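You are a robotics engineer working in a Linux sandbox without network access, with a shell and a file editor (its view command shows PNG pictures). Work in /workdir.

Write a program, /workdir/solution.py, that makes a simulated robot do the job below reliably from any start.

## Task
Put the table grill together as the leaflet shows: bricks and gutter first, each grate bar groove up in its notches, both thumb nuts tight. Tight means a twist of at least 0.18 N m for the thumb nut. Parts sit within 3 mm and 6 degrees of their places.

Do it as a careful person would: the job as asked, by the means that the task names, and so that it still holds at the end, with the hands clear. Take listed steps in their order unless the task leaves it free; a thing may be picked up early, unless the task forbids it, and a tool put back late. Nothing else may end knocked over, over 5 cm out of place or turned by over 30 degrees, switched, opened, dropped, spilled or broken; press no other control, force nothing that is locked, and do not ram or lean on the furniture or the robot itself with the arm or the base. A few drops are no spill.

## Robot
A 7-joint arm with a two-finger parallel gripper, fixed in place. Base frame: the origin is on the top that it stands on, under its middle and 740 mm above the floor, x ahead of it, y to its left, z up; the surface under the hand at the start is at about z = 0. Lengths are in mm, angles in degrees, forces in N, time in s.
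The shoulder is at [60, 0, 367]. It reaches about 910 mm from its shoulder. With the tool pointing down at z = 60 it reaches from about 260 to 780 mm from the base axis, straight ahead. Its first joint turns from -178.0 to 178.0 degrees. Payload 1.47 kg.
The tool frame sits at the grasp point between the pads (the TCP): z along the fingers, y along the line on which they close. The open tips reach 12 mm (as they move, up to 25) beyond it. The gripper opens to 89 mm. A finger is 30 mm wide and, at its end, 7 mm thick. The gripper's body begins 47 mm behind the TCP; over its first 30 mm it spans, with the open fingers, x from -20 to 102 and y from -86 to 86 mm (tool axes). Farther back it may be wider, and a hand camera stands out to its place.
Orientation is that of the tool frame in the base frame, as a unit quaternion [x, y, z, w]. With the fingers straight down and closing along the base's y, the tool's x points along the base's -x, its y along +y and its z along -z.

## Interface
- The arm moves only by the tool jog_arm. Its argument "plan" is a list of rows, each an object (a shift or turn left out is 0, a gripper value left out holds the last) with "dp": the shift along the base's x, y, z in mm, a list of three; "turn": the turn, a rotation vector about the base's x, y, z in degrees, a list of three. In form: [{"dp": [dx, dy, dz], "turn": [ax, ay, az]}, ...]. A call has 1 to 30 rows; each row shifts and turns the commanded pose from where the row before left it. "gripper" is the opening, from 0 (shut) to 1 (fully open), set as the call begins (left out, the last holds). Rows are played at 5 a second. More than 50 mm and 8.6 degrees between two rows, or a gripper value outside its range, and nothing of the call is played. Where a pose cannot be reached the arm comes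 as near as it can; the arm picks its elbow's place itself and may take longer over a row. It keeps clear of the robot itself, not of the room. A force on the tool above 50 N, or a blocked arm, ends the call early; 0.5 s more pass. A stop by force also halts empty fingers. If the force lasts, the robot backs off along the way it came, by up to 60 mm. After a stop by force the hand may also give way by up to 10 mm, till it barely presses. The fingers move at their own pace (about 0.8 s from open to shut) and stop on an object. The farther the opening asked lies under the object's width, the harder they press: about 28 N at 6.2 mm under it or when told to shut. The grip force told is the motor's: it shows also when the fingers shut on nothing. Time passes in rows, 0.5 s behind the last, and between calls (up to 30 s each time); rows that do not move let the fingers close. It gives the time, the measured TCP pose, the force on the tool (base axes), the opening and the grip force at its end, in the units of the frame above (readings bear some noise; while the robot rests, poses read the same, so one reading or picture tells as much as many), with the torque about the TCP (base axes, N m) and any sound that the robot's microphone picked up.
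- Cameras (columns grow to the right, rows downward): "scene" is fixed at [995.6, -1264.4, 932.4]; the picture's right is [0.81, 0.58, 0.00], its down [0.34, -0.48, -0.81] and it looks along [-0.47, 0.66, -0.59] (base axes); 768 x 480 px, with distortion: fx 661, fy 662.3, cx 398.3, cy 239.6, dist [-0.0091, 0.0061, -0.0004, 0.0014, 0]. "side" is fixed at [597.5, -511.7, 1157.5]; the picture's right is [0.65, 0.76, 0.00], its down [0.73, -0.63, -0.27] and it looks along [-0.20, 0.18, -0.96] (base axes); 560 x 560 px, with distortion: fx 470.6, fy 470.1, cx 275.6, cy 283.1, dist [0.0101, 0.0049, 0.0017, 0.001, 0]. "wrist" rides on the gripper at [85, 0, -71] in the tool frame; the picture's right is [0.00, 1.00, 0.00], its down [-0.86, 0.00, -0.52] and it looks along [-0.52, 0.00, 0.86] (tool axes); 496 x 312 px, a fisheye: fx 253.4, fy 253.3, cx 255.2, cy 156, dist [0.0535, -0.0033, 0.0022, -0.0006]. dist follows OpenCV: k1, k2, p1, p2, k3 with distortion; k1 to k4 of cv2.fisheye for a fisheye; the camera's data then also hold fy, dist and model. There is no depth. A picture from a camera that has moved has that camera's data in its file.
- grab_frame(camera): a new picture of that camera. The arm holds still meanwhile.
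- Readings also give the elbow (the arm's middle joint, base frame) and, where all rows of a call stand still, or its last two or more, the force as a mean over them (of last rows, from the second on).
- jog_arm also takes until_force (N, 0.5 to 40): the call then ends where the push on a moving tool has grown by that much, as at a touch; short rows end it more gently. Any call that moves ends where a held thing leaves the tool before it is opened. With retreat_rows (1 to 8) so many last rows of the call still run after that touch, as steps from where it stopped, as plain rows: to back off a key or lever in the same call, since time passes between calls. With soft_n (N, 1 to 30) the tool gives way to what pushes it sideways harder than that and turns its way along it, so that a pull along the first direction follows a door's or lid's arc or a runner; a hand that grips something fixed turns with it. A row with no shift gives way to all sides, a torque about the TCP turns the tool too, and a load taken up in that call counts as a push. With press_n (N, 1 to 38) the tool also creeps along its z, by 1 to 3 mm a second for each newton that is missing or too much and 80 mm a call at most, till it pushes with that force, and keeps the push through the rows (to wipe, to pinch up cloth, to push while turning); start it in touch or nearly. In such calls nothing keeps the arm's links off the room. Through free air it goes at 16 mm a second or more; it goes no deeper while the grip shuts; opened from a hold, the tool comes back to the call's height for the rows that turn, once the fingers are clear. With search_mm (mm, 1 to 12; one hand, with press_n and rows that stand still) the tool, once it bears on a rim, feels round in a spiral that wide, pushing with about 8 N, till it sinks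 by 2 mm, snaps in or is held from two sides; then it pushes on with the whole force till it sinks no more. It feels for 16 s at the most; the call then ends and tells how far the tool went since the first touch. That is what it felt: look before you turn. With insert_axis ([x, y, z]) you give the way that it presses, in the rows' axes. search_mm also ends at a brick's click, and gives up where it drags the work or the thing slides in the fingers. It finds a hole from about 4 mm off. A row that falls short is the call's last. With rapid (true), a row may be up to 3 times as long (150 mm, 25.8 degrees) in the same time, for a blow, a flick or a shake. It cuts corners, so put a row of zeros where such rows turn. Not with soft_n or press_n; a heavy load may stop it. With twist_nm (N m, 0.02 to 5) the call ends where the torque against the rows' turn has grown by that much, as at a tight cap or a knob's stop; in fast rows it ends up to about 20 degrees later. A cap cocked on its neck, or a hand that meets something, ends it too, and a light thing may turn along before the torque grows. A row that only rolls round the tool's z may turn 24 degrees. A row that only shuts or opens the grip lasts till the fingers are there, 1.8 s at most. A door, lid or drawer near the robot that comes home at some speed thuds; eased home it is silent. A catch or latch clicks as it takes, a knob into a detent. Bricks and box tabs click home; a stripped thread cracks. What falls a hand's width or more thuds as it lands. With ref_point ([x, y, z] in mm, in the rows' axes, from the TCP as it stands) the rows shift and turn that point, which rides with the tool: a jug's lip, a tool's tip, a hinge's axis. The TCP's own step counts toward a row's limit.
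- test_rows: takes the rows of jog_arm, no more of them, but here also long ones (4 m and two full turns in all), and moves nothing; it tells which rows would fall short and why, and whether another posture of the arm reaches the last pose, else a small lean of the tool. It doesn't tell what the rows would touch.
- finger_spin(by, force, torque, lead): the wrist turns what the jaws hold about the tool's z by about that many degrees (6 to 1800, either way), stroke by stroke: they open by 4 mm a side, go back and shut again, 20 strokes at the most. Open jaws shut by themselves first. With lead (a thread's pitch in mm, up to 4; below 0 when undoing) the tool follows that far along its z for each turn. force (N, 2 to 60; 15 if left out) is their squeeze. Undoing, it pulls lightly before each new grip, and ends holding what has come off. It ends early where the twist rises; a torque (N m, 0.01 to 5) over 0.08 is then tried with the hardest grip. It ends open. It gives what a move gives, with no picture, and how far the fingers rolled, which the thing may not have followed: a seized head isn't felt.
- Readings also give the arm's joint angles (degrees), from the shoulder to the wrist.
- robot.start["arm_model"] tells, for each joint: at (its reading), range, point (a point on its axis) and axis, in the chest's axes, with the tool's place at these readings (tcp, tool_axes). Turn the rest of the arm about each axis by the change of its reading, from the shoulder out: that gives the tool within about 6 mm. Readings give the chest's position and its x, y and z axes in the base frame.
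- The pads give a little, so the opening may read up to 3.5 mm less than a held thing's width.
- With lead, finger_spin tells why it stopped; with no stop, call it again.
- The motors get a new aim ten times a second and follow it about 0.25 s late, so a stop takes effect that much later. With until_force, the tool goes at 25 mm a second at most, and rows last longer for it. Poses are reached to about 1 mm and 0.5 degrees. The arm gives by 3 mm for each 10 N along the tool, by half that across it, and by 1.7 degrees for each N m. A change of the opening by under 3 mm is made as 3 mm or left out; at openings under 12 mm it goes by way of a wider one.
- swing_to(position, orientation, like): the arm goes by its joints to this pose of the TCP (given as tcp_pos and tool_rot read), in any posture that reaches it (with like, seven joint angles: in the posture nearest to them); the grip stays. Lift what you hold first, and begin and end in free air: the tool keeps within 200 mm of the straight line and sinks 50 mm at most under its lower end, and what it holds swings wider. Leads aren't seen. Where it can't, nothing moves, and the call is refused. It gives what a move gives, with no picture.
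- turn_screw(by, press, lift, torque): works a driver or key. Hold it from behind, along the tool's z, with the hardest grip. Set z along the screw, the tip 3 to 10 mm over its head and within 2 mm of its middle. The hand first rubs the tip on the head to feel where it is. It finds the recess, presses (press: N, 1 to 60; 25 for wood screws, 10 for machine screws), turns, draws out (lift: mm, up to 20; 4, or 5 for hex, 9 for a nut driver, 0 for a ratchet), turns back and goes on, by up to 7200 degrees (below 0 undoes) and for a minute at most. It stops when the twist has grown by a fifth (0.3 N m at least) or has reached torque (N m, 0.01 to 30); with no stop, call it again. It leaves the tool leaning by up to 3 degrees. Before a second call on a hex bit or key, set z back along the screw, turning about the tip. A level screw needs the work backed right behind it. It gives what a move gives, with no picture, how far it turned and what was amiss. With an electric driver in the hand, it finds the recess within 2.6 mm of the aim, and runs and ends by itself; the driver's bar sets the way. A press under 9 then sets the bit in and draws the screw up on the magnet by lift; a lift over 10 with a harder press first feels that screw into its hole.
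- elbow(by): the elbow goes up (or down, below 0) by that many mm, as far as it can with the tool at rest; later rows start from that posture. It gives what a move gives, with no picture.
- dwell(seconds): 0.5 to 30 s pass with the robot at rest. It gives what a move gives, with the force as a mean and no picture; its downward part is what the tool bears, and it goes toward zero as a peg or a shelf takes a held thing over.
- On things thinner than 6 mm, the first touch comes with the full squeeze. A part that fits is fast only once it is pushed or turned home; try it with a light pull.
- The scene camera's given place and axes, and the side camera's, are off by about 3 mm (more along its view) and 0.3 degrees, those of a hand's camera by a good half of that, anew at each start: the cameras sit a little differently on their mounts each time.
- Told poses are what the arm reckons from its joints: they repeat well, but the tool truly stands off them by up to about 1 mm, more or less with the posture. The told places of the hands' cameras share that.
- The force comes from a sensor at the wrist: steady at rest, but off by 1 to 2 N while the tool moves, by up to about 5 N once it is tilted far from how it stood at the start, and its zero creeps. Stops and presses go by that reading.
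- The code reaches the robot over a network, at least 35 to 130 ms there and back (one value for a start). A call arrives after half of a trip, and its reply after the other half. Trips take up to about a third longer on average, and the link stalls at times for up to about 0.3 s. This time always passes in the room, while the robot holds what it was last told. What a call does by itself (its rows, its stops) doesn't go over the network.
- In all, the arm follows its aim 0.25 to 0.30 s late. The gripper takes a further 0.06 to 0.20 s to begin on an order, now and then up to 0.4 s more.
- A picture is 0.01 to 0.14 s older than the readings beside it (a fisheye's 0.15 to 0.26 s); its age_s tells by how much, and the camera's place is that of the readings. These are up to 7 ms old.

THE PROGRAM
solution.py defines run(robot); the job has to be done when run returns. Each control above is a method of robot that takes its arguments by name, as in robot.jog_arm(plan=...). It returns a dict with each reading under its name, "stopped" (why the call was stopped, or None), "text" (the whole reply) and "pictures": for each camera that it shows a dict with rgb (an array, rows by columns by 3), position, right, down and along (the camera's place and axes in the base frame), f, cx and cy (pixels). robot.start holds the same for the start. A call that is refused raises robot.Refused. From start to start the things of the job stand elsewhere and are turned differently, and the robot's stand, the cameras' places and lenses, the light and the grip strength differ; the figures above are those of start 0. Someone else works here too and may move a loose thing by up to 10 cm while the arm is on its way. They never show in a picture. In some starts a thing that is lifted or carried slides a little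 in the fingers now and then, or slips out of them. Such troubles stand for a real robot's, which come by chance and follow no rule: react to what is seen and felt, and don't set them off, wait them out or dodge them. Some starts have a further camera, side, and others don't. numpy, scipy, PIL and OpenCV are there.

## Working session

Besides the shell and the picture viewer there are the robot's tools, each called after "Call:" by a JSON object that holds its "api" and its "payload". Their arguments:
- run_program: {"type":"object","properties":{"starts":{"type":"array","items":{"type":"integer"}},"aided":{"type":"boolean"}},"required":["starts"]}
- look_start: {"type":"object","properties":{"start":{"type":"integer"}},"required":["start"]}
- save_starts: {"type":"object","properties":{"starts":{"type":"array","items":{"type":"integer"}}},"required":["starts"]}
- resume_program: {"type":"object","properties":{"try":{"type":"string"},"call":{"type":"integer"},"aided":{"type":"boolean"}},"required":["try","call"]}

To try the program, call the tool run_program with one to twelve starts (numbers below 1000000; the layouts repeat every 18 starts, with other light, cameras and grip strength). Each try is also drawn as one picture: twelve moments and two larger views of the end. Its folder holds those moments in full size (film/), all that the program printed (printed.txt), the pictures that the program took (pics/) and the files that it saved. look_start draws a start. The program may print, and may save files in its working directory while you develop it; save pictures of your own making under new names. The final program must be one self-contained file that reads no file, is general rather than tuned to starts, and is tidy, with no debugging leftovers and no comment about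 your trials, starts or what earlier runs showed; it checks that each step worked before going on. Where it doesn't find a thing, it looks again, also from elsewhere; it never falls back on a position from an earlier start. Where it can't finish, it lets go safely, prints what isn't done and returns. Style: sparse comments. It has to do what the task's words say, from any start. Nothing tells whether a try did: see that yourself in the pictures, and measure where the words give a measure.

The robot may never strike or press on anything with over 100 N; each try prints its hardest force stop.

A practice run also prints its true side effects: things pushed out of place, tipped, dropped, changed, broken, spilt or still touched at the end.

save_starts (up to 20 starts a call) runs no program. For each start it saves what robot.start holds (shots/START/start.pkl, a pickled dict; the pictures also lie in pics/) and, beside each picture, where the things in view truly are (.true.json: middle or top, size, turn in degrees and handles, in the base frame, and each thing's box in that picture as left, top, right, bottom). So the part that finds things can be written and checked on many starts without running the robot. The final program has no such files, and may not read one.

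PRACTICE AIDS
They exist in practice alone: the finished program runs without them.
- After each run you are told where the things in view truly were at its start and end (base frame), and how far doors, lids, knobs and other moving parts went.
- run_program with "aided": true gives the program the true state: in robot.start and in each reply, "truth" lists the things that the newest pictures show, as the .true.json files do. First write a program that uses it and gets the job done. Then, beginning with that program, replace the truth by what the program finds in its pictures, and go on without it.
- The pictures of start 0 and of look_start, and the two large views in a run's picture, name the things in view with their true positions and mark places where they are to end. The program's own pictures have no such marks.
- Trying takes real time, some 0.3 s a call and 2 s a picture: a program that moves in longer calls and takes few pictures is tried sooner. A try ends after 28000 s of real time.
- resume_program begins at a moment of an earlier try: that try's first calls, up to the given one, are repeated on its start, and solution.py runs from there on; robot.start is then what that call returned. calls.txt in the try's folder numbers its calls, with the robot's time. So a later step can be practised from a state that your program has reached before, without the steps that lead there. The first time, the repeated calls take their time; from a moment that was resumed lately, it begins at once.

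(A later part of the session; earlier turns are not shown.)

```bash
cd /workdir && sed -n 1,380p src/e_job.py
```

```text
CARRY_HEIGHT = 155
HEADROOM = 305  # how far to the left of the firebox the raised wrist is clear of the fireplace
ATTEMPTS = 15
FIRST_LOOKS = ((290, -330, 0), (420, -120, 0), (250, -520, -90))
# Camera places (x and y from the firebox, yaw, pitch), what tends to lie there, and how much doubt that allows.
LOOKOUTS = (
    ((260, -90, 0, 20), (BRICK, NUT), 0),
    ((260, 190, 0, 20), (NUT, HANDLE, BRICK), 0),
    ((175, 290, 0, 10), (RAIL, GUTTER, SHIELD, HANDLE), 0),
    ((80, 390, 90, 10), (RAIL, GUTTER, SHIELD, HANDLE), 0),
    ((80, -320, -90, 20), (BAR,), 0.27),
)
FURTHER_LOOKOUTS = ((260, 290, 0, 20), (130, 350, 90, 10), (150, 230, 0, 10), (170, 0, 0, 10), (260, -120, 0, 20),
                    (170, -300, -90, 20), (0, -340, -90, 20))
# Places in the firebox's frame where a fallen part can be laid down: before it, and for a rail across its rim.
BENCH = [frame(x, y, 0, yaw) for x in range(-155, 206, 45) for y in (-170, -205, -240) for yaw in range(0, 360, 30)]
RIM = [frame(side * 44, 31, 100, yaw - side * 31) for side in (-1, 1) for yaw in (0, 180)]
# Where to try a part that catches: a spiral, drawn out along the fingers' pads, with small turns.
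NUDGES = [frame(*0.36 * k ** 0.55 * np.array([1.3 * np.cos(2.4 * k), 0.75 * np.sin(2.4 * k)]),
                yaw=min(0.04 * k, 0.45) * np.sin(1.7 * k)) for k in range(2, 52)]
SAG = 4.5  # how far a part may slide down in the fingers
TWIST = 0.26  # N m, with a margin over the 0.18 that count as tight


class Workplace:
    """What is known of the things on the table, and the looks that tell it."""

    def __init__(self, robot):
        self.arm = Arm(robot)
        self.correction = np.eye(4)
        self.box = None
        self.area = None
        self.parts, self.racks, self.misses = [], [], []

    def things(self, *but, box=None):
        """The known (shape, pose) on the table."""
        box = self.box if box is None else box
        parts = [(part.kind.shape, part.pose if part.seat is None else box @ part.seat)
                 for part in self.parts if part not in but]
        return [(FIREBOX, box), *parts, (ROBOT_FOOT, np.eye(4))]

    def loose(self, kind):
        return [part for part in self.parts if part.kind is kind and part.seat is None]

    def vacant(self, kind):
        return [seat for seat in kind.seats if not any(part.seat is seat for part in self.parts)]

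    def missing(self, kind):
        return len(kind.seats) - sum(part.kind is kind for part in self.parts)

    def miss(self, part, means):
        """Notes that the part has not been moved by this pose of the tool or this shift."""
        self.misses.append((part.kind.middle(part.pose), means))
        return False

    def missed(self, kind, pose):
        """How often the hand has failed to move a part from this pose."""
        return sum(norm(middle - kind.middle(pose)) < 4 for middle, _ in self.misses)

    def clearance(self, shape, pose, part, limit=5):
        """How near a shape comes to things other than the part, up to the limit."""
        near = [thing for thing in self.things(part) + self.racks if norm(thing[1][:2, 3] - pose[:2, 3]) < 350]
        return min([gap(shape, pose, *thing, limit) for thing in near], default=limit)

    def inset(self, shape, pose):
        """How far a shape lies within the area of the job's things."""
        points = apply(pose, shape.corners)[:, :2]
        return min((points - self.area[:, 0]).min(), (self.area[:, 1] - points).min())

    def overhang(self, tool, opening):
        """The cost of reaching out beyond the job's things, where furniture may stand."""
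        points = apply(tool, hand(opening).skin[::8])[:, :2]
        return max(0, (self.area[:, 0] - 50 - points).max(), (points - self.area[:, 1] - (150, 40)).max()) / 5

    def aloft(self, tool, rise=0.0):
        """The tool's pose, raised: clear of the robot's foot, and with the wrist leaning in from the table's end."""
        x, y, z = tool[:3, 3]
        _, aside, up = apply(tool, WRIST) - (x, y, z)
        allowed = np.arcsin(np.clip((self.box[1, 3] + HEADROOM - y) / np.hypot(aside, up), -0.5, 1))
        lean = frame(roll=max(0, np.degrees(np.arctan2(aside, up) - allowed)))
        return rigid((max(x, 305) if abs(y) < 190 else x, y, z + rise), (lean @ tool)[:3, :3])

    def look(self, pose=None):
        if pose is not None:
            self.arm.swing(pose)
        self.arm.wait()
        return View(self.arm.picture(), self.arm.pose, self.arm.width, self.correction)

    def viewpoint(self, camera, target):
        """A pose of the tool that has the camera in this place and the target in the picture, if there is one."""
        for turn in sorted(range(-150, 181, 30), key=abs):
            yaw = heading(self.arm.aim) + turn
            ahead, _, up = apply(frame(yaw=-yaw), target - camera)
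            pitch = 20 + np.degrees(np.arctan2(ahead, -up))
            tool = downward(*camera, yaw, pitch) @ inv(frame(*CAMERA_PLACE))
            if (-5 < pitch < 45 and norm(tool[:2, 3]) > 290 and np.allclose(self.aloft(tool), tool)
                    and self.overhang(tool, 12) < 2 and self.arm.posture(tool) is not None):
                return tool
        return None

    def look_around(self, kind, pose):
        """Views from up to three sides of a part that may lie about here."""
        middle, views = kind.middle(pose), []
        height = max(300, apply(pose, kind.shape.corners)[:, 2].max() + 150)
        self.arm.grip(12)
        for across in (-115, 115, 0, -190, 190, -55, 55, -250, 250):
            cameras = (apply(frame(*middle[:2], height, heading(pose)), (along, across, 0)) for along in (0, -90, 90))
            tools = (self.viewpoint(camera, middle) for camera in cameras)
            if len(views) < 3 and (tool := next((tool for tool in tools if tool is not None), None)) is not None:
                with contextlib.suppress(Barred):
                    views.append(self.look(tool))
        return views

    def find_firebox(self):
        for swing, (x, y, yaw) in itertools.product((30, 180), FIRST_LOOKS):
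            view = self.look(downward(x, y, 250, yaw))
            for _, pose in search(view, FIREBOX, (100, 76, 35), dark, 0.25, frame(x, y, 0, 90), 120, swing)[:1]:
                turned = [downward(*(pose[:2, 3] + 35 * np.array(corner)), 250, yaw)
                          for corner, yaw in (((1, -1), 90), ((1, 1), -90), ((1, 0), 180))]
                views = [view] + [self.look(tool) for tool in turned]
                correction, self.box = calibrate(views, FIREBOX, pose)
                if all(refine([each], FIREBOX, self.box, (1, 1, 0, 0, 0, 0.5))[1] > 0.5 for each in views):
                    self.correction = correction
                    self.arm.keep_out = FIREPLACE + self.box[:3, 3:]
                    return
        raise Trouble("the firebox was not found")

    def fit_firebox(self, view, guess, spread):
        return refine([view], FIREBOX_TOP, guess, (spread, spread, 0, 0, 0, spread / 2), self.things(box=guess)[1:])

    def refind_firebox(self, part):
        """Looks at the whole firebox, with the part in hand, in case that it has been moved."""
        for ahead in (0, 70, -50):
            view = self.look(downward(*self.box[:2, 3], 270, heading(self.arm.aim)) @ frame(ahead))
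            part.pose = view.tool @ part.held
            guesses = [guess for reach, swing in ((20, 8), (110, 25))
                       for _, guess in search(view, FIREBOX_TOP, (100, 76), dark, 0, self.box, reach, swing)[:1]]
            pose, share = max((self.fit_firebox(view, guess, 4) for guess in (self.box, *guesses)), key=lambda fit: fit[1])
            if share > 0.5:
                self.box = pose if norm(difference(self.box, pose)) > 2 else self.box
                return
        raise Trouble("the firebox is not where it was")

    def detect(self, view, kind, guess, reach, swing, things, allowance=0.0):
        """The level poses about the guess, clear of the things, where the view shows a part of the kind; best first."""
        swing, least = 0 if kind is NUT else swing, kind.merit - allowance
        solids, candidates, found = things + self.racks * (kind.rest == 0), [], []
        for score, pose in search(view, kind.shape, kind.levels, kind.colour, least - 1, guess, reach, swing):
            if any(gap(kind.shape, pose, *thing) < -3 for thing in solids):
                continue
            pose, share = fit(view, kind, pose, things)
            if score + share > least and share > 0.5 - allowance and self.missed(kind, pose) < 3:
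                candidates.append((score + share, pose))
        for _, pose in sorted(candidates, key=lambda candidate: -candidate[0]):
            if all(gap(kind.shape, pose, *thing) > -1 for thing in things + [(kind.shape, other) for other in found]):
                found.append(pose)
        return found

    def survey(self, *kinds):
        """Looks for the missing parts of these kinds: where they tend to lie, there again from aside, elsewhere."""
        aside = [(np.add(place, (-40, -30, 0, 0)), likely, max(doubt, 0.15)) for place, likely, doubt in LOOKOUTS]
        further = [(place, LEAFLET_ORDER, 0) for place in FURTHER_LOOKOUTS]
        for (x, y, yaw, pitch), likely, allowance in (*LOOKOUTS, *aside, *further):
            wanted = [kind for kind in likely if kind in kinds and self.missing(kind)]
            camera = downward(*(self.box[:2, 3] + (x, y)), 305, yaw, pitch)
            tool = camera @ inv(frame(*CAMERA_PLACE))
            if not wanted or self.arm.posture(tool) is None:
                continue
            view = self.look(tool)
            for kind in wanted:
                guess = frame(*apply(camera, (-150, 0, 250))[:2], kind.rest, 90 * (kind is BAR))
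                swing = 90 if kind in (BRICK, HANDLE) or likely is LEAFLET_ORDER else 30
                found = self.detect(view, kind, guess, 230, swing, self.things(), allowance)
                self.parts += [Part(kind, pose) for pose in found[:self.missing(kind)]]

    def sight(self, part):
        """Looks for a fallen part about its pose. False if it isn't seen."""
        views = self.look_around(part.kind, part.pose)
        if len(views) < 2:
            return False
        sighting = NutSighting if part.kind is NUT else Sighting
        pose = sighting(views, part.kind, part.pose, self.things(part) + self.racks).result()
        if pose is not None:
            part.pose = part.kind.grounded(pose)
        return pose is not None

    def locate(self, part):
        """Finds a fallen part, searching ever farther around. False if it isn't found."""
        kind, last = part.kind, part.pose
        around = [shift(length, bearing) @ last for length in (130, 260) for bearing in range(0, 360, 60)]
        for guess in [last] + [pose for pose in around if self.inset(NUT.shape, pose) > -40]:
            part.pose = guess
            if self.sight(part) and (norm(kind.middle(part.pose)[:2] - kind.middle(guess)[:2]) < 25
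                                     and abs(part.pose[:3, 0] @ guess[:3, 0]) > 0.9 or self.sight(part)):
                return True
        return False

    def prepare(self):
        self.find_firebox()
        self.survey(*LEAFLET_ORDER)
        for rack, kinds in ((RAIL_RACK, (RAIL, SHIELD)), (BAR_RACK, (BAR,))):
            if poses := [part.pose for part in self.parts if part.kind in kinds]:
                self.racks.append((rack, frame(*np.mean(poses, 0)[:2, 3], 0, heading(poses[0]))))
        points = np.vstack([apply(pose, shape.skin) for shape, pose in self.things()[:-1]])
        self.area = np.c_[points.min(0), points.max(0)][:2]


@dataclass
class Plan:
    """How to move a part: by which grip, from which of its equal poses, and to which pose in the firebox's frame."""

    grip: Grip
    take: np.ndarray
    goal: np.ndarray


class Planner(Workplace):
    """Chooses grips and poses that keep the hand clear of things."""

    def above(self, tool, kind, pose):
        """The tool's pose for carrying a part over this pose."""
        heights = apply(pose, kind.shape.corners)[:, 2]
        return self.aloft(tool, max(CARRY_HEIGHT - heights.min(), heights.max() + 75 - tool[2, 3]))

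    def vantage(self, tool, kind, pose):
        """The tool's pose, moved on until the camera stands beyond the near end of the part."""
        beyond = apply(inv(tool) @ pose, kind.shape.corners)[:, 0].max() + 5 - CAMERA_PLACE[0]
        further = tool @ frame(max(beyond, 0))
        return tool if self.arm.posture(further) is None else further

    def posture_above(self, tool, kind, pose):
        """The arm's posture above this pose of the tool; None unless both are in reach with the wrist clear."""
        joints = self.arm.posture(tool)
        if joints is None or any(distance(apply(inv(at), self.arm.spine(joints)), shape.bounds).min() < 65
                                 for shape, at in self.things()):
            return None
        return self.arm.posture(self.above(tool, kind, pose))

    def room(self, tool, opening, part, margin=-np.inf):
        """The cost of having the hand here, by how near it comes to things; infinite if nearer than the margin."""
        if tilt(tool) < 113 or hand(opening).bottom(tool) < 0.3:
            return np.inf
        least = self.clearance(hand(opening), tool, part)
        return np.inf if least < margin else 5 - least + 4 * max(0, 1.5 - least) + self.overhang(tool, opening)

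    def blindness(self, tool):
        """The cost of placing with the camera turned away from the firebox's middle."""
        return norm(apply(inv(self.box) @ tool, CAMERA_PLACE)[:2] * (1, 0.5)) / 100

    def takes(self, part, poses, grips):
        """The costs, grips and poses for taking the part, given the equal poses in which it lies; best first."""
        margin, options = max(1.2 - 0.7 * self.missed(part.kind, poses[0]), -1), []
        for grip, take in itertools.product(grips, poses):
            tool = take @ grip.pose
            cost = grip.cost + self.room(tool, grip.opening, part, margin if grip.lie is not None else -np.inf)
            if grip.lie is not None and cost < np.inf:
                cost += 8 * sum(norm(difference(tool, miss)) < 10 for _, miss in self.misses)
                if np.inf in (self.room(tool, grip.width, part, margin),
                              self.room(tool @ frame(z=-20), grip.opening, part, margin)):
                    continue
            options.append((cost, grip, take))
        return sorted(options, key=lambda option: option[0])

    def can_take(self, part, pose, grips):
        return any(cost < 14 and self.posture_above(take @ grip.pose, part.kind, take) is not None
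                   for cost, grip, take in self.takes(part, part.kind.twins(pose), grips))

    def plan(self, part, grips, poses, goals, limit=np.inf, suits=lambda pose: True):
        """The cheapest way to bring the part to one of the goals for its grip, if any is cheaper than the limit."""
        @functools.cache
        def gives(grip):
            tools = [(self.box @ goal @ inv(grip.held), goal) for goal in goals(grip)]
            options = [(self.room(tool, grip.release, part) + self.blindness(tool), tool, goal) for tool, goal in tools]
            return sorted(options, key=lambda option: option[0])

        def travel(start, end):
            way = (self.arm.forward(joints)[0] for joints in np.linspace(start, end, 7)[1:-1])
            return abs(end[6] - start[6]) / 200 + max(self.overhang(tool, 40) for tool in way) / 2

        best = None
        for cost, grip, take in self.takes(part, poses, grips):
            if cost >= limit or (start := self.posture_above(take @ grip.pose, part.kind, take)) is None:
                continue
            cost += travel(self.arm.joints, start)
            for more, tool, goal in gives(grip):
                if cost + more >= limit or (end := self.posture_above(tool, part.kind, self.box @ goal)) is None:
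                    continue
                more += travel(start, end)
                if cost + more < limit and suits(self.box @ goal):
                    limit, best = cost + more, Plan(grip, take, goal)
        return best

    def plan_seating(self, part, seat, grips, limit=np.inf):
        return self.plan(part, grips, part.kind.twins(part.pose), lambda grip: part.kind.twins(seat), limit)

    def plan_transfer(self, part, grips, stance, later):
        """A way to rest the part on the bench, with a grip's lie in this stance, so that `later` grips can take it."""
        @functools.cache
        def places(lie):
            resting = stance @ inv(np.frombuffer(lie).reshape(4, 4))
            goals = (spot @ raised(resting, -shape.bottom(resting)) for spot in (RIM if kind is RAIL else BENCH))
            return [goal for goal in goals if (kind is RAIL or self.inset(shape, self.box @ goal) > -10)
                    and is_new(self.box @ goal)
                    and all(self.clearance(shape, raised(self.box @ goal, z), part, 13) > 12 for z in (13, 35, 60))]

        def is_new(pose):
            return max(distance(apply(inv(part.pose) @ pose, shape.corners), shape.bounds)) > 10

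        kind, shape = part.kind, part.kind.shape
        poses = kind.twins(part.pose) if kind is NUT else [part.pose]
        poses += [kind.rolled(pose, 180) for pose in poses if kind.reversible]
        return self.plan(part, grips, poses, lambda grip: places(grip.lie.tobytes()), 30,
                         lambda pose: self.can_take(part, pose, later))

    def headroom(self, part, pose):
        """How near the part would come to things if lifted straight up from this pose."""
        return min(self.clearance(part.kind.shape, raised(pose, height), part) for height in range(15, 120, 15))

    def is_free(self, part, pose):
        """Whether the part could be gripped and lifted straight up from this pose."""
        kind = part.kind
        return (self.headroom(part, pose) > 4
                and any(self.clearance(hand(grip.opening), twin @ grip.pose, part) > 1.5
                        for grip in kind.grips for twin in kind.twins(pose)))

    def plan_tug(self, part):
        """The grip, the tool's pose and the shift by which a part can be drawn free, if there are any."""
        kind, options = part.kind, []
        upright = kind.rolled(part.pose, 180) if kind is NUT and tilt(part.pose) > 90 else part.pose
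        for cost, grip, take in self.takes(part, kind.twins(upright), kind.tugs if tilt(upright) < 1 else ()):
            before = take @ grip.pose @ frame(z=-35)
            if cost < np.inf and self.posture_above(before, kind, take) is not None:
                options.append((cost + self.room(before, grip.opening, part), grip, take @ grip.pose))
        for _, grip, tool in sorted(options, key=lambda option: option[0])[:2]:
            for length, bearing in itertools.product(range(20, 141, 20), range(0, 360, 30)):
                way = [shift(each, bearing) for each in range(10, length + 11, 10)]
                if (self.inset(kind.shape, way[-1] @ part.pose) > -15
                        and all(self.is_free(part, step @ upright) for step in way[-2:])
                        and all(self.clearance(kind.shape, step @ part.pose, part) > 2
                                and self.clearance(hand(grip.opening), step @ tool, part) > 0 for step in way)):
                    return grip, tool, way[-1]
        return None

    def plan_shove(self, part):
        """The pose of the shut hand on top of a fallen part and the shift that gives room to grip it, if any."""
        def presses():
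            shares = (0, -0.2, 0.2, -0.4, 0.4, -0.46, 0.46)
            for pitch, share, yaw in itertools.product((0, 25), shares, range(0, 360, 90)):
                touch = part.pose @ lie @ frame(share * length, 0, height)
                tool = downward(*touch[:3, 3], heading(touch) + yaw, pitch) @ frame(13 * (pitch > 0), 0, -tips(0))
                if self.room(tool, 0, part, 1) < 20 and self.posture_above(tool, kind, part.pose) is not None:
                    yield tool

        kind, shape, options = part.kind, part.kind.shape, []
        lie, (length, _, height) = kind.topside(part.pose)
        grips = [grip for grip in kind.fetching_grips if grip.cost < 2 and tilt(inv(lie) @ grip.lie) < 1]
        tightness = min(self.clearance(shape, raised(part.pose, 6), part), 0) - 1
        for bearing in range(0, 360, 30):
            way = [np.eye(4)]
            for reach in range(15, 76, 15):
                pose = shift(reach, bearing) @ part.pose
                if self.clearance(shape, raised(pose, 6), part) < tightness or self.inset(shape, pose) < -15:
                    break
                way = way + [shift(reach, bearing)]
                cost = min((self.room(pose @ grip.pose, grip.opening, part) for grip in grips), default=0)
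                cost += sum(8 for _, miss in self.misses if norm(miss - way[-1]) < 15)
                options.append((min(cost, 60) + reach / 15 - 2 * min(self.headroom(part, pose), 0), way))
        ways = [way for _, way in sorted(options, key=lambda option: option[0])[:10]]
        for way, tool in itertools.product(ways, presses()):
            if all(self.room(step @ tool, 0, part, 1) < 20 for step in way):
                return tool, way[-1]
        return None


class Handler(Planner):
    """Takes parts up and puts them down."""

    def draw_out(self, part, grip, tool, change):
```

```bash
cd /workdir && sed -n 380,720p src/e_job.py; cat src/f_run.py
```

```text
    def draw_out(self, part, grip, tool, change):
        """Drags a part over the table."""
        arm, before = self.arm, tool @ frame(z=-35)
        high = self.above(before, part.kind, part.pose)
        self.miss(part, tool)
        arm.grip(grip.opening)
        arm.swing(high)
        if arm.move(before, step=5, until_force=8) and arm.move(tool, step=3, until_force=5):
            arm.grip(0)
            arm.move(change @ raised(tool, 1), step=3, until_force=8)
            part.pose = frame(*(arm.pose - tool)[:2, 3]) @ part.pose
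            arm.grip(grip.opening)
        arm.move(arm.aim @ frame(z=-35))
        arm.move(high)

    def shove(self, part, tool, change):
        """Slides a part along by pressing on its top with the shut fingers, in short strokes."""
        arm, count = self.arm, round(norm(change[:3, 3]) / 10)
        high, stroke = self.above(tool, part.kind, part.pose), frame(*change[:3, 3] / count)
        self.miss(part, change)
        arm.grip(0)
        arm.swing(high)
        arm.move(raised(tool, 30), step=5, until_force=8)
        for _ in range(count):
            if self.touch_down(tool[2, 3] - 12) < 0:
                break
            arm.move_to_height(arm.aim[2, 3] - 3.5, step=1)
            if not arm.move(stroke @ arm.aim, step=2, until_force=10):
                break
            part.pose = stroke @ part.pose
            arm.move_to_height(arm.aim[2, 3] + 6)
        arm.move_to_height(arm.aim[2, 3] + 50, step=10)
        arm.move(high)

    def is_still_there(self, part):
        """Looks at the part from close by. After a grasp has failed here, a doubtful look is passed."""
        kind, view, things = part.kind, self.look(), self.things(part)
        pose, share = refine([view], kind.shape, part.pose, (0.3, 0.3, 0, 0, 0, 0.2), things, credit=20)
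        if kind is BAR and hollowness([view], kind, pose, things) < 0.4:
            return False
        return share > 0.4 and norm(difference(part.pose, pose)) < 3 or self.missed(kind, part.pose) > 0

    def line_up(self, part, grip):
        """Centres the fingers on a fallen part by a look from close by."""
        part.pose, _ = refine([self.look()], part.kind.shape, part.pose, (0, 2.5, 0, 0, 0, 1), self.things(part),
                              inv(grip.held))
        return self.arm.move(part.pose @ grip.pose @ frame(z=-30), step=3, until_force=5)

    def pick(self, part, grip):
        """Takes the part and lifts it to carrying height. False if the fingers didn't get it."""
        arm, tool, fallen = self.arm, part.pose @ grip.pose, grip.lie is not None
        high, near = self.above(tool, part.kind, part.pose), tool @ frame(z=-30) if fallen else raised(tool, 30)
        taken = (arm.move(near, step=5, until_force=8)
                 and (self.line_up(part, grip) if fallen else self.is_still_there(part))
                 and (arm.move(tool := part.pose @ grip.pose, step=3, until_force=5)
                      or fallen and norm(difference(arm.pose, tool)[:3]) < 3))
        if taken:
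            arm.grip(0)
            taken = abs(arm.width - grip.width) < (min(7, grip.width / 2) if fallen else 2)
        if taken:
            arm.holding = arm.width
            part.held = frame(*apply(inv(arm.pose), tool[:3, 3]) * (1, 0, 1)) @ grip.held
            if fallen:
                taken = all(arm.move(pose, step=5, until_force=9) for pose in (raised(tool, 40), high))
            else:
                taken = arm.move(raised(tool, 24), step=8)
            if not taken:
                arm.move(tool, step=3, until_force=9)
        if not taken:
            self.miss(part, tool)
            arm.grip(grip.opening)
            if arm.aim[2, 3] < near[2, 3]:
                arm.move(near, step=5)
        arm.move(high)
        return taken

    def touch_down(self, level):
        """Lowers the tool toward this level until it bears. Returns how far above it that is."""
        self.arm.move_to_height(level - 2, step=0.8, until_force=1.5)
        return self.arm.pose[2, 3] - level

    def lower(self, goal, entry, slack):
        """Feels the held part down to the goal, trying around where it catches. False if it stays caught."""
        arm, level = self.arm, goal[2, 3]
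        arm.move(raised(goal, entry + 20))
        arm.move(raised(goal, entry + SAG + 3), step=2.5, until_force=2)
        centre, nudges, lowest = arm.aim, iter(NUDGES), np.inf
        while (height := self.touch_down(level)) > slack:
            arm.move_to_height(level + height + 3)
            if height < lowest - 2.5:
                centre, nudges, lowest = arm.aim, iter(NUDGES), height
                continue
            nudge = next(nudges, None)
            pivot = frame(*centre[:3, 3], heading(centre))
            aside = centre if nudge is None else pivot @ nudge @ inv(pivot) @ centre
            arm.move(raised(aside, arm.aim[2, 3] - centre[2, 3]), step=1, until_force=3)
            if nudge is None:
                return self.touch_down(level) < slack + SAG
        return True

    def rise(self, part):
        """Lifts the hand straight out and up to carrying height."""
        arm, tool = self.arm, self.arm.aim
        high = self.above(tool, part.kind, tool @ part.held)
        if high[2, 3] > tool[2, 3] + 10:
            arm.move_to_height(min(high[2, 3], tool[2, 3] + part.kind.entry + 20), step=10)
            arm.move(high)

    def let_go(self, part, opening):
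        self.arm.grip(opening)
        self.rise(part)

    def put_down(self, part, grip, pose):
        """Brings the held part to this pose on the table or in its rack."""
        arm, tool = self.arm, pose @ inv(part.held)
        arm.swing(self.above(tool, part.kind, pose))
        self.lower(tool, 15, 10)
        arm.move_to_height(tool[2, 3] - 4, step=0.8, until_force=3)
        part.pose = pose
        self.let_go(part, grip.release if grip.lie is None else grip.opening)

    @contextlib.contextmanager
    def putting_back(self, part, grip):
        """Returns the part to where it was if it is still held at the end."""
        home = part.pose
        try:
            yield
        finally:
            if self.arm.holding:
                self.rise(part)
                self.put_down(part, grip, home)

    def hover(self, part, plan):
        part.pose = plan.take
        self.arm.grip(plan.grip.opening)
        self.arm.swing(self.above(plan.take @ plan.grip.pose, part.kind, plan.take))

    def transfer(self, part, plan):
        """Moves a fallen part to its goal on the table. False if the fingers didn't get it."""
        self.hover(part, plan)
        with self.putting_back(part, plan.grip):
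            taken = self.pick(part, plan.grip)
            if taken:
                self.put_down(part, plan.grip, self.box @ plan.goal)
        return taken

    def find_in_hand(self, view, part):
        """Corrects where the part sits in the fingers, if it is of a kind that shows this."""
        part.pose = view.tool @ part.held
        if part.kind.play:
            part.pose, _ = refine([view], part.kind.shape, part.pose, part.kind.play, axes=inv(part.held))
            part.held = inv(view.tool) @ part.pose

    def insert(self, part, goal):
        """Sets the held part into its seat. False if it doesn't go in."""
        kind = part.kind
        view = self.look(self.above(self.box @ goal @ inv(part.held), kind, self.box @ goal))
        self.find_in_hand(view, part)
        box, share = self.fit_firebox(view, self.box, 0.5)
        if share < 0.55 or norm(difference(self.box, box)) > 1.5:
            self.refind_firebox(part)
            box = self.box
            self.arm.swing(self.above(box @ goal @ inv(part.held), kind, box @ goal))
        tool = box @ goal @ inv(part.held)
        entered = self.lower(tool, kind.entry, kind.slack)
        if kind is NUT and self.arm.pose[2, 3] < tool[2, 3] + 2.5:
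            raise UpsideDown("a thumb nut sank past its thread")
        return entered

    def tighten(self):
        """Spins the held nut down its thread until the twist tells that it is tight."""
        arm, lowest, turned = self.arm, self.arm.pose[2, 3] - 6, 0
        arm.holding = None
        while turned < 4000:
            reply = arm.robot.finger_spin(by=900, torque=TWIST, lead=1)
            arm.read(reply)
            arm.aim, turned = arm.pose, turned + max(reply["fingers rolled"], 300)
            if "rose to the torque" in arm.stopped and turned > 1400:
                return
            arm.move_to_height(max(arm.pose[2, 3], lowest))
        raise Trouble("a thumb nut did not get tight")

    def withdraw(self):
        """Sets down whatever is still held and raises the hand clear."""
        arm = self.arm
        with contextlib.suppress(Trouble, arm.robot.Refused):
            if arm.holding:
                arm.move_to_height(0, step=3, until_force=3)
                arm.grip(arm.width + 10)
        with contextlib.suppress(arm.robot.Refused):
            arm.move_to_height(max(arm.aim[2, 3], 250), step=15)

    def is_seated(self, part, goal):
        """Looks from where the hand has risen to, and if need be from nearer the firebox's middle."""
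        kind, target = part.kind, self.box @ goal
        tool = self.vantage(self.arm.aim, kind, target)
        for share_of_way in (0, 0.3):
            view = self.look(frame(*share_of_way * (self.box[:2, 3] - apply(tool, CAMERA_PLACE)[:2])) @ tool)
            part.pose, share = refine([view], kind.shape, target, (1, 2, 0.5, 0.2, 0.2, 1), self.things(part),
                                      credit=20)
            if share > 0.4 and norm(difference(target, part.pose)[:3]) < 4:
                return True
        return False


class Job(Handler):
    """The leaflet's steps, and what to do when a part has fallen."""

    def carry(self, part, plan):
        """Takes the part to its seat and lets go of it there. False if it stays where it was."""
        with self.putting_back(part, plan.grip):
            if not self.pick(part, plan.grip) or not self.insert(part, plan.goal):
                return False
            if part.kind is NUT:
                self.tighten()
            self.let_go(part, plan.grip.release)
        return True

    def fill(self, seat, part, plan):
        """Takes the part to the seat and checks it there. False if it has to be looked for."""
        if not self.carry(part, plan):
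            return self.missed(part.kind, part.pose) < 2
        part.insertions += 1
        if part.kind is NUT or self.is_seated(part, plan.goal):
            part.seat = seat
        return part.seat is seat

    def is_settled(self, part):
        """Whether a fallen part stands upright where it can be taken the usual way, or has kept to its seat."""
        kind, middle = part.kind, part.kind.middle(part.pose)
        if abs(part.pose[2, 0]) > 0.06 or tilt(part.pose) > (22 if kind is BAR else 9):
            return False
        level = frame(*middle[:2], -kind.shape.bottom(np.eye(4)), heading(part.pose))
        seat = min(self.vacant(kind), key=lambda each: norm(kind.middle(self.box @ each) - middle))
        if norm(kind.middle(self.box @ seat) - middle) < 8:
            level[2, 3] = seat[2, 3]
            if part.insertions > 1:
                part.seat = seat
                return True
        elif kind.rescues or any(gap(kind.shape, level, *rack) < -1 for rack in self.racks):
            level[2, 3] = kind.rest
        if (abs(kind.middle(level)[2] - middle[2]) > (7 if kind is BAR else 4) or self.missed(kind, level) > 1
                or not self.can_take(part, level, kind.grips)):
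            return False
        part.pose = level
        return True

    def fetch(self, part, seat):
        """Takes a fallen part one step nearer to standing upright in a free place. False if no grip will do."""
        kind, flat, on_end = part.kind, np.eye(4), frame(pitch=90)
        upright, rolled = ([grip for grip in kind.fetching_grips if (tilt(grip.lie) < 1) == wanted] for wanted in (1, 0))
        laying, tipping = ([grip for grip in kind.tipping_grips if (tilt(grip.lie) < 1) == wanted] for wanted in (1, 0))
        if kind.rescues:
            if plan := self.plan_seating(part, seat, kind.rescues, 25):
                self.hover(part, plan)
                self.fill(seat, part, plan)
                return True
            plan = self.plan_transfer(part, rolled, flat, kind.rescues)
        elif not (plan := self.plan_transfer(part, upright + laying, flat, kind.grips)):
            if not (plan := self.plan_transfer(part, tipping, on_end, laying)):
                plan = self.plan_transfer(part, rolled, flat, tipping + laying)
            elif self.transfer(part, plan):
                plan = self.plan_transfer(part, laying, flat, kind.grips)
            else:
                return True
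        if plan:
            self.transfer(part, plan)
        return plan is not None

    def set_right(self, part, seat):
        """Fetches a fallen part, or moves it along if it is trapped, gives no hold or has been missed twice."""
        misses = self.missed(part.kind, part.pose)
        if misses % 3 == 2 or misses < 2 and self.headroom(part, part.pose) < -4 or not self.fetch(part, seat):
            if misses < 3 and (tug := self.plan_tug(part)):
                self.draw_out(part, *tug)
            elif shove := self.plan_shove(part):
                self.shove(part, *shove)
            elif misses < 5:
                self.miss(part, part.pose)
            else:
                raise Trouble(f"a {part.kind.name} has fallen where it cannot be taken up")

    def venture(self, step, part, seat):
        """What the step returns; False if the part slips or the empty hand finds no way."""
        try:
            return step(part, seat)
        except Lost:
            part.pose = self.arm.pose @ part.held
        except UpsideDown:
            part.pose = part.kind.rolled(part.pose, 180)
        except Barred:
            if self.arm.holding:
                raise
        return False

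    def retrieve(self, part, seat):
        """Finds a part that has fallen, and sees to it until it is seated or can be taken the usual way."""
        for _ in range(ATTEMPTS):
            if not self.locate(part):
                return self.parts.remove(part)
            if self.is_settled(part):
                return
            self.venture(self.set_right, part, seat)
            if part.seat is not None:
                return
        raise Trouble(f"a fallen {part.kind.name} could not be set right")

    def attempt(self, part, seat):
        """Goes for a loose part. False if it doesn't lie as it should."""
        kind = part.kind
        if kind.tugs and not self.is_free(part, part.pose) and (tug := self.plan_tug(part)):
            self.draw_out(part, *tug)
            return True
        plan = self.plan_seating(part, seat, kind.grips)
        if plan is None:
            return self.miss(part, part.pose)
        self.arm.grip(plan.grip.opening)
        view = self.look(self.vantage(self.above(plan.take @ plan.grip.pose, kind, plan.take), kind, plan.take))
        found = (self.detect(view, kind, plan.take, 20, 8, self.things(part), 0.3)
                 or self.detect(view, kind, plan.take, 120, 90, self.things(part)))
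        if not found:
            return self.miss(part, part.pose)
        part.pose = found[0]
        return norm(difference(plan.take, part.pose)) > 8 or self.fill(seat, part, plan)

    def install(self, kind):
        """Puts one more part of the kind in its place."""
        seat, part = self.vacant(kind)[0], None
        for _ in range(ATTEMPTS):
            if not self.loose(kind):
                self.survey(kind)
            if not self.loose(kind):
                raise Trouble(f"no {kind.name} was found")
            if part not in self.parts:
                part = max(self.loose(kind), key=lambda each: norm(each.pose[:2, 3]))
            if not self.venture(self.attempt, part, seat):
                self.retrieve(part, seat)
            if part.seat is not None:
                return
        raise Trouble(f"a {kind.name} could not be put in place")


def run(robot):
    job = Job(robot)
    try:
        job.prepare()
        for kind in LEAFLET_ORDER:
            while job.vacant(kind):
                job.install(kind)
    except (Trouble, robot.Refused) as trouble:
        print(f"Stopped: {trouble}.")
    job.withdraw()
    undone = [f"{len(job.vacant(kind))} x {kind.name}" for kind in LEAFLET_ORDER if job.vacant(kind)]
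    print("Not in place: " + ", ".join(undone) if undone else "The grill is put together.")
```

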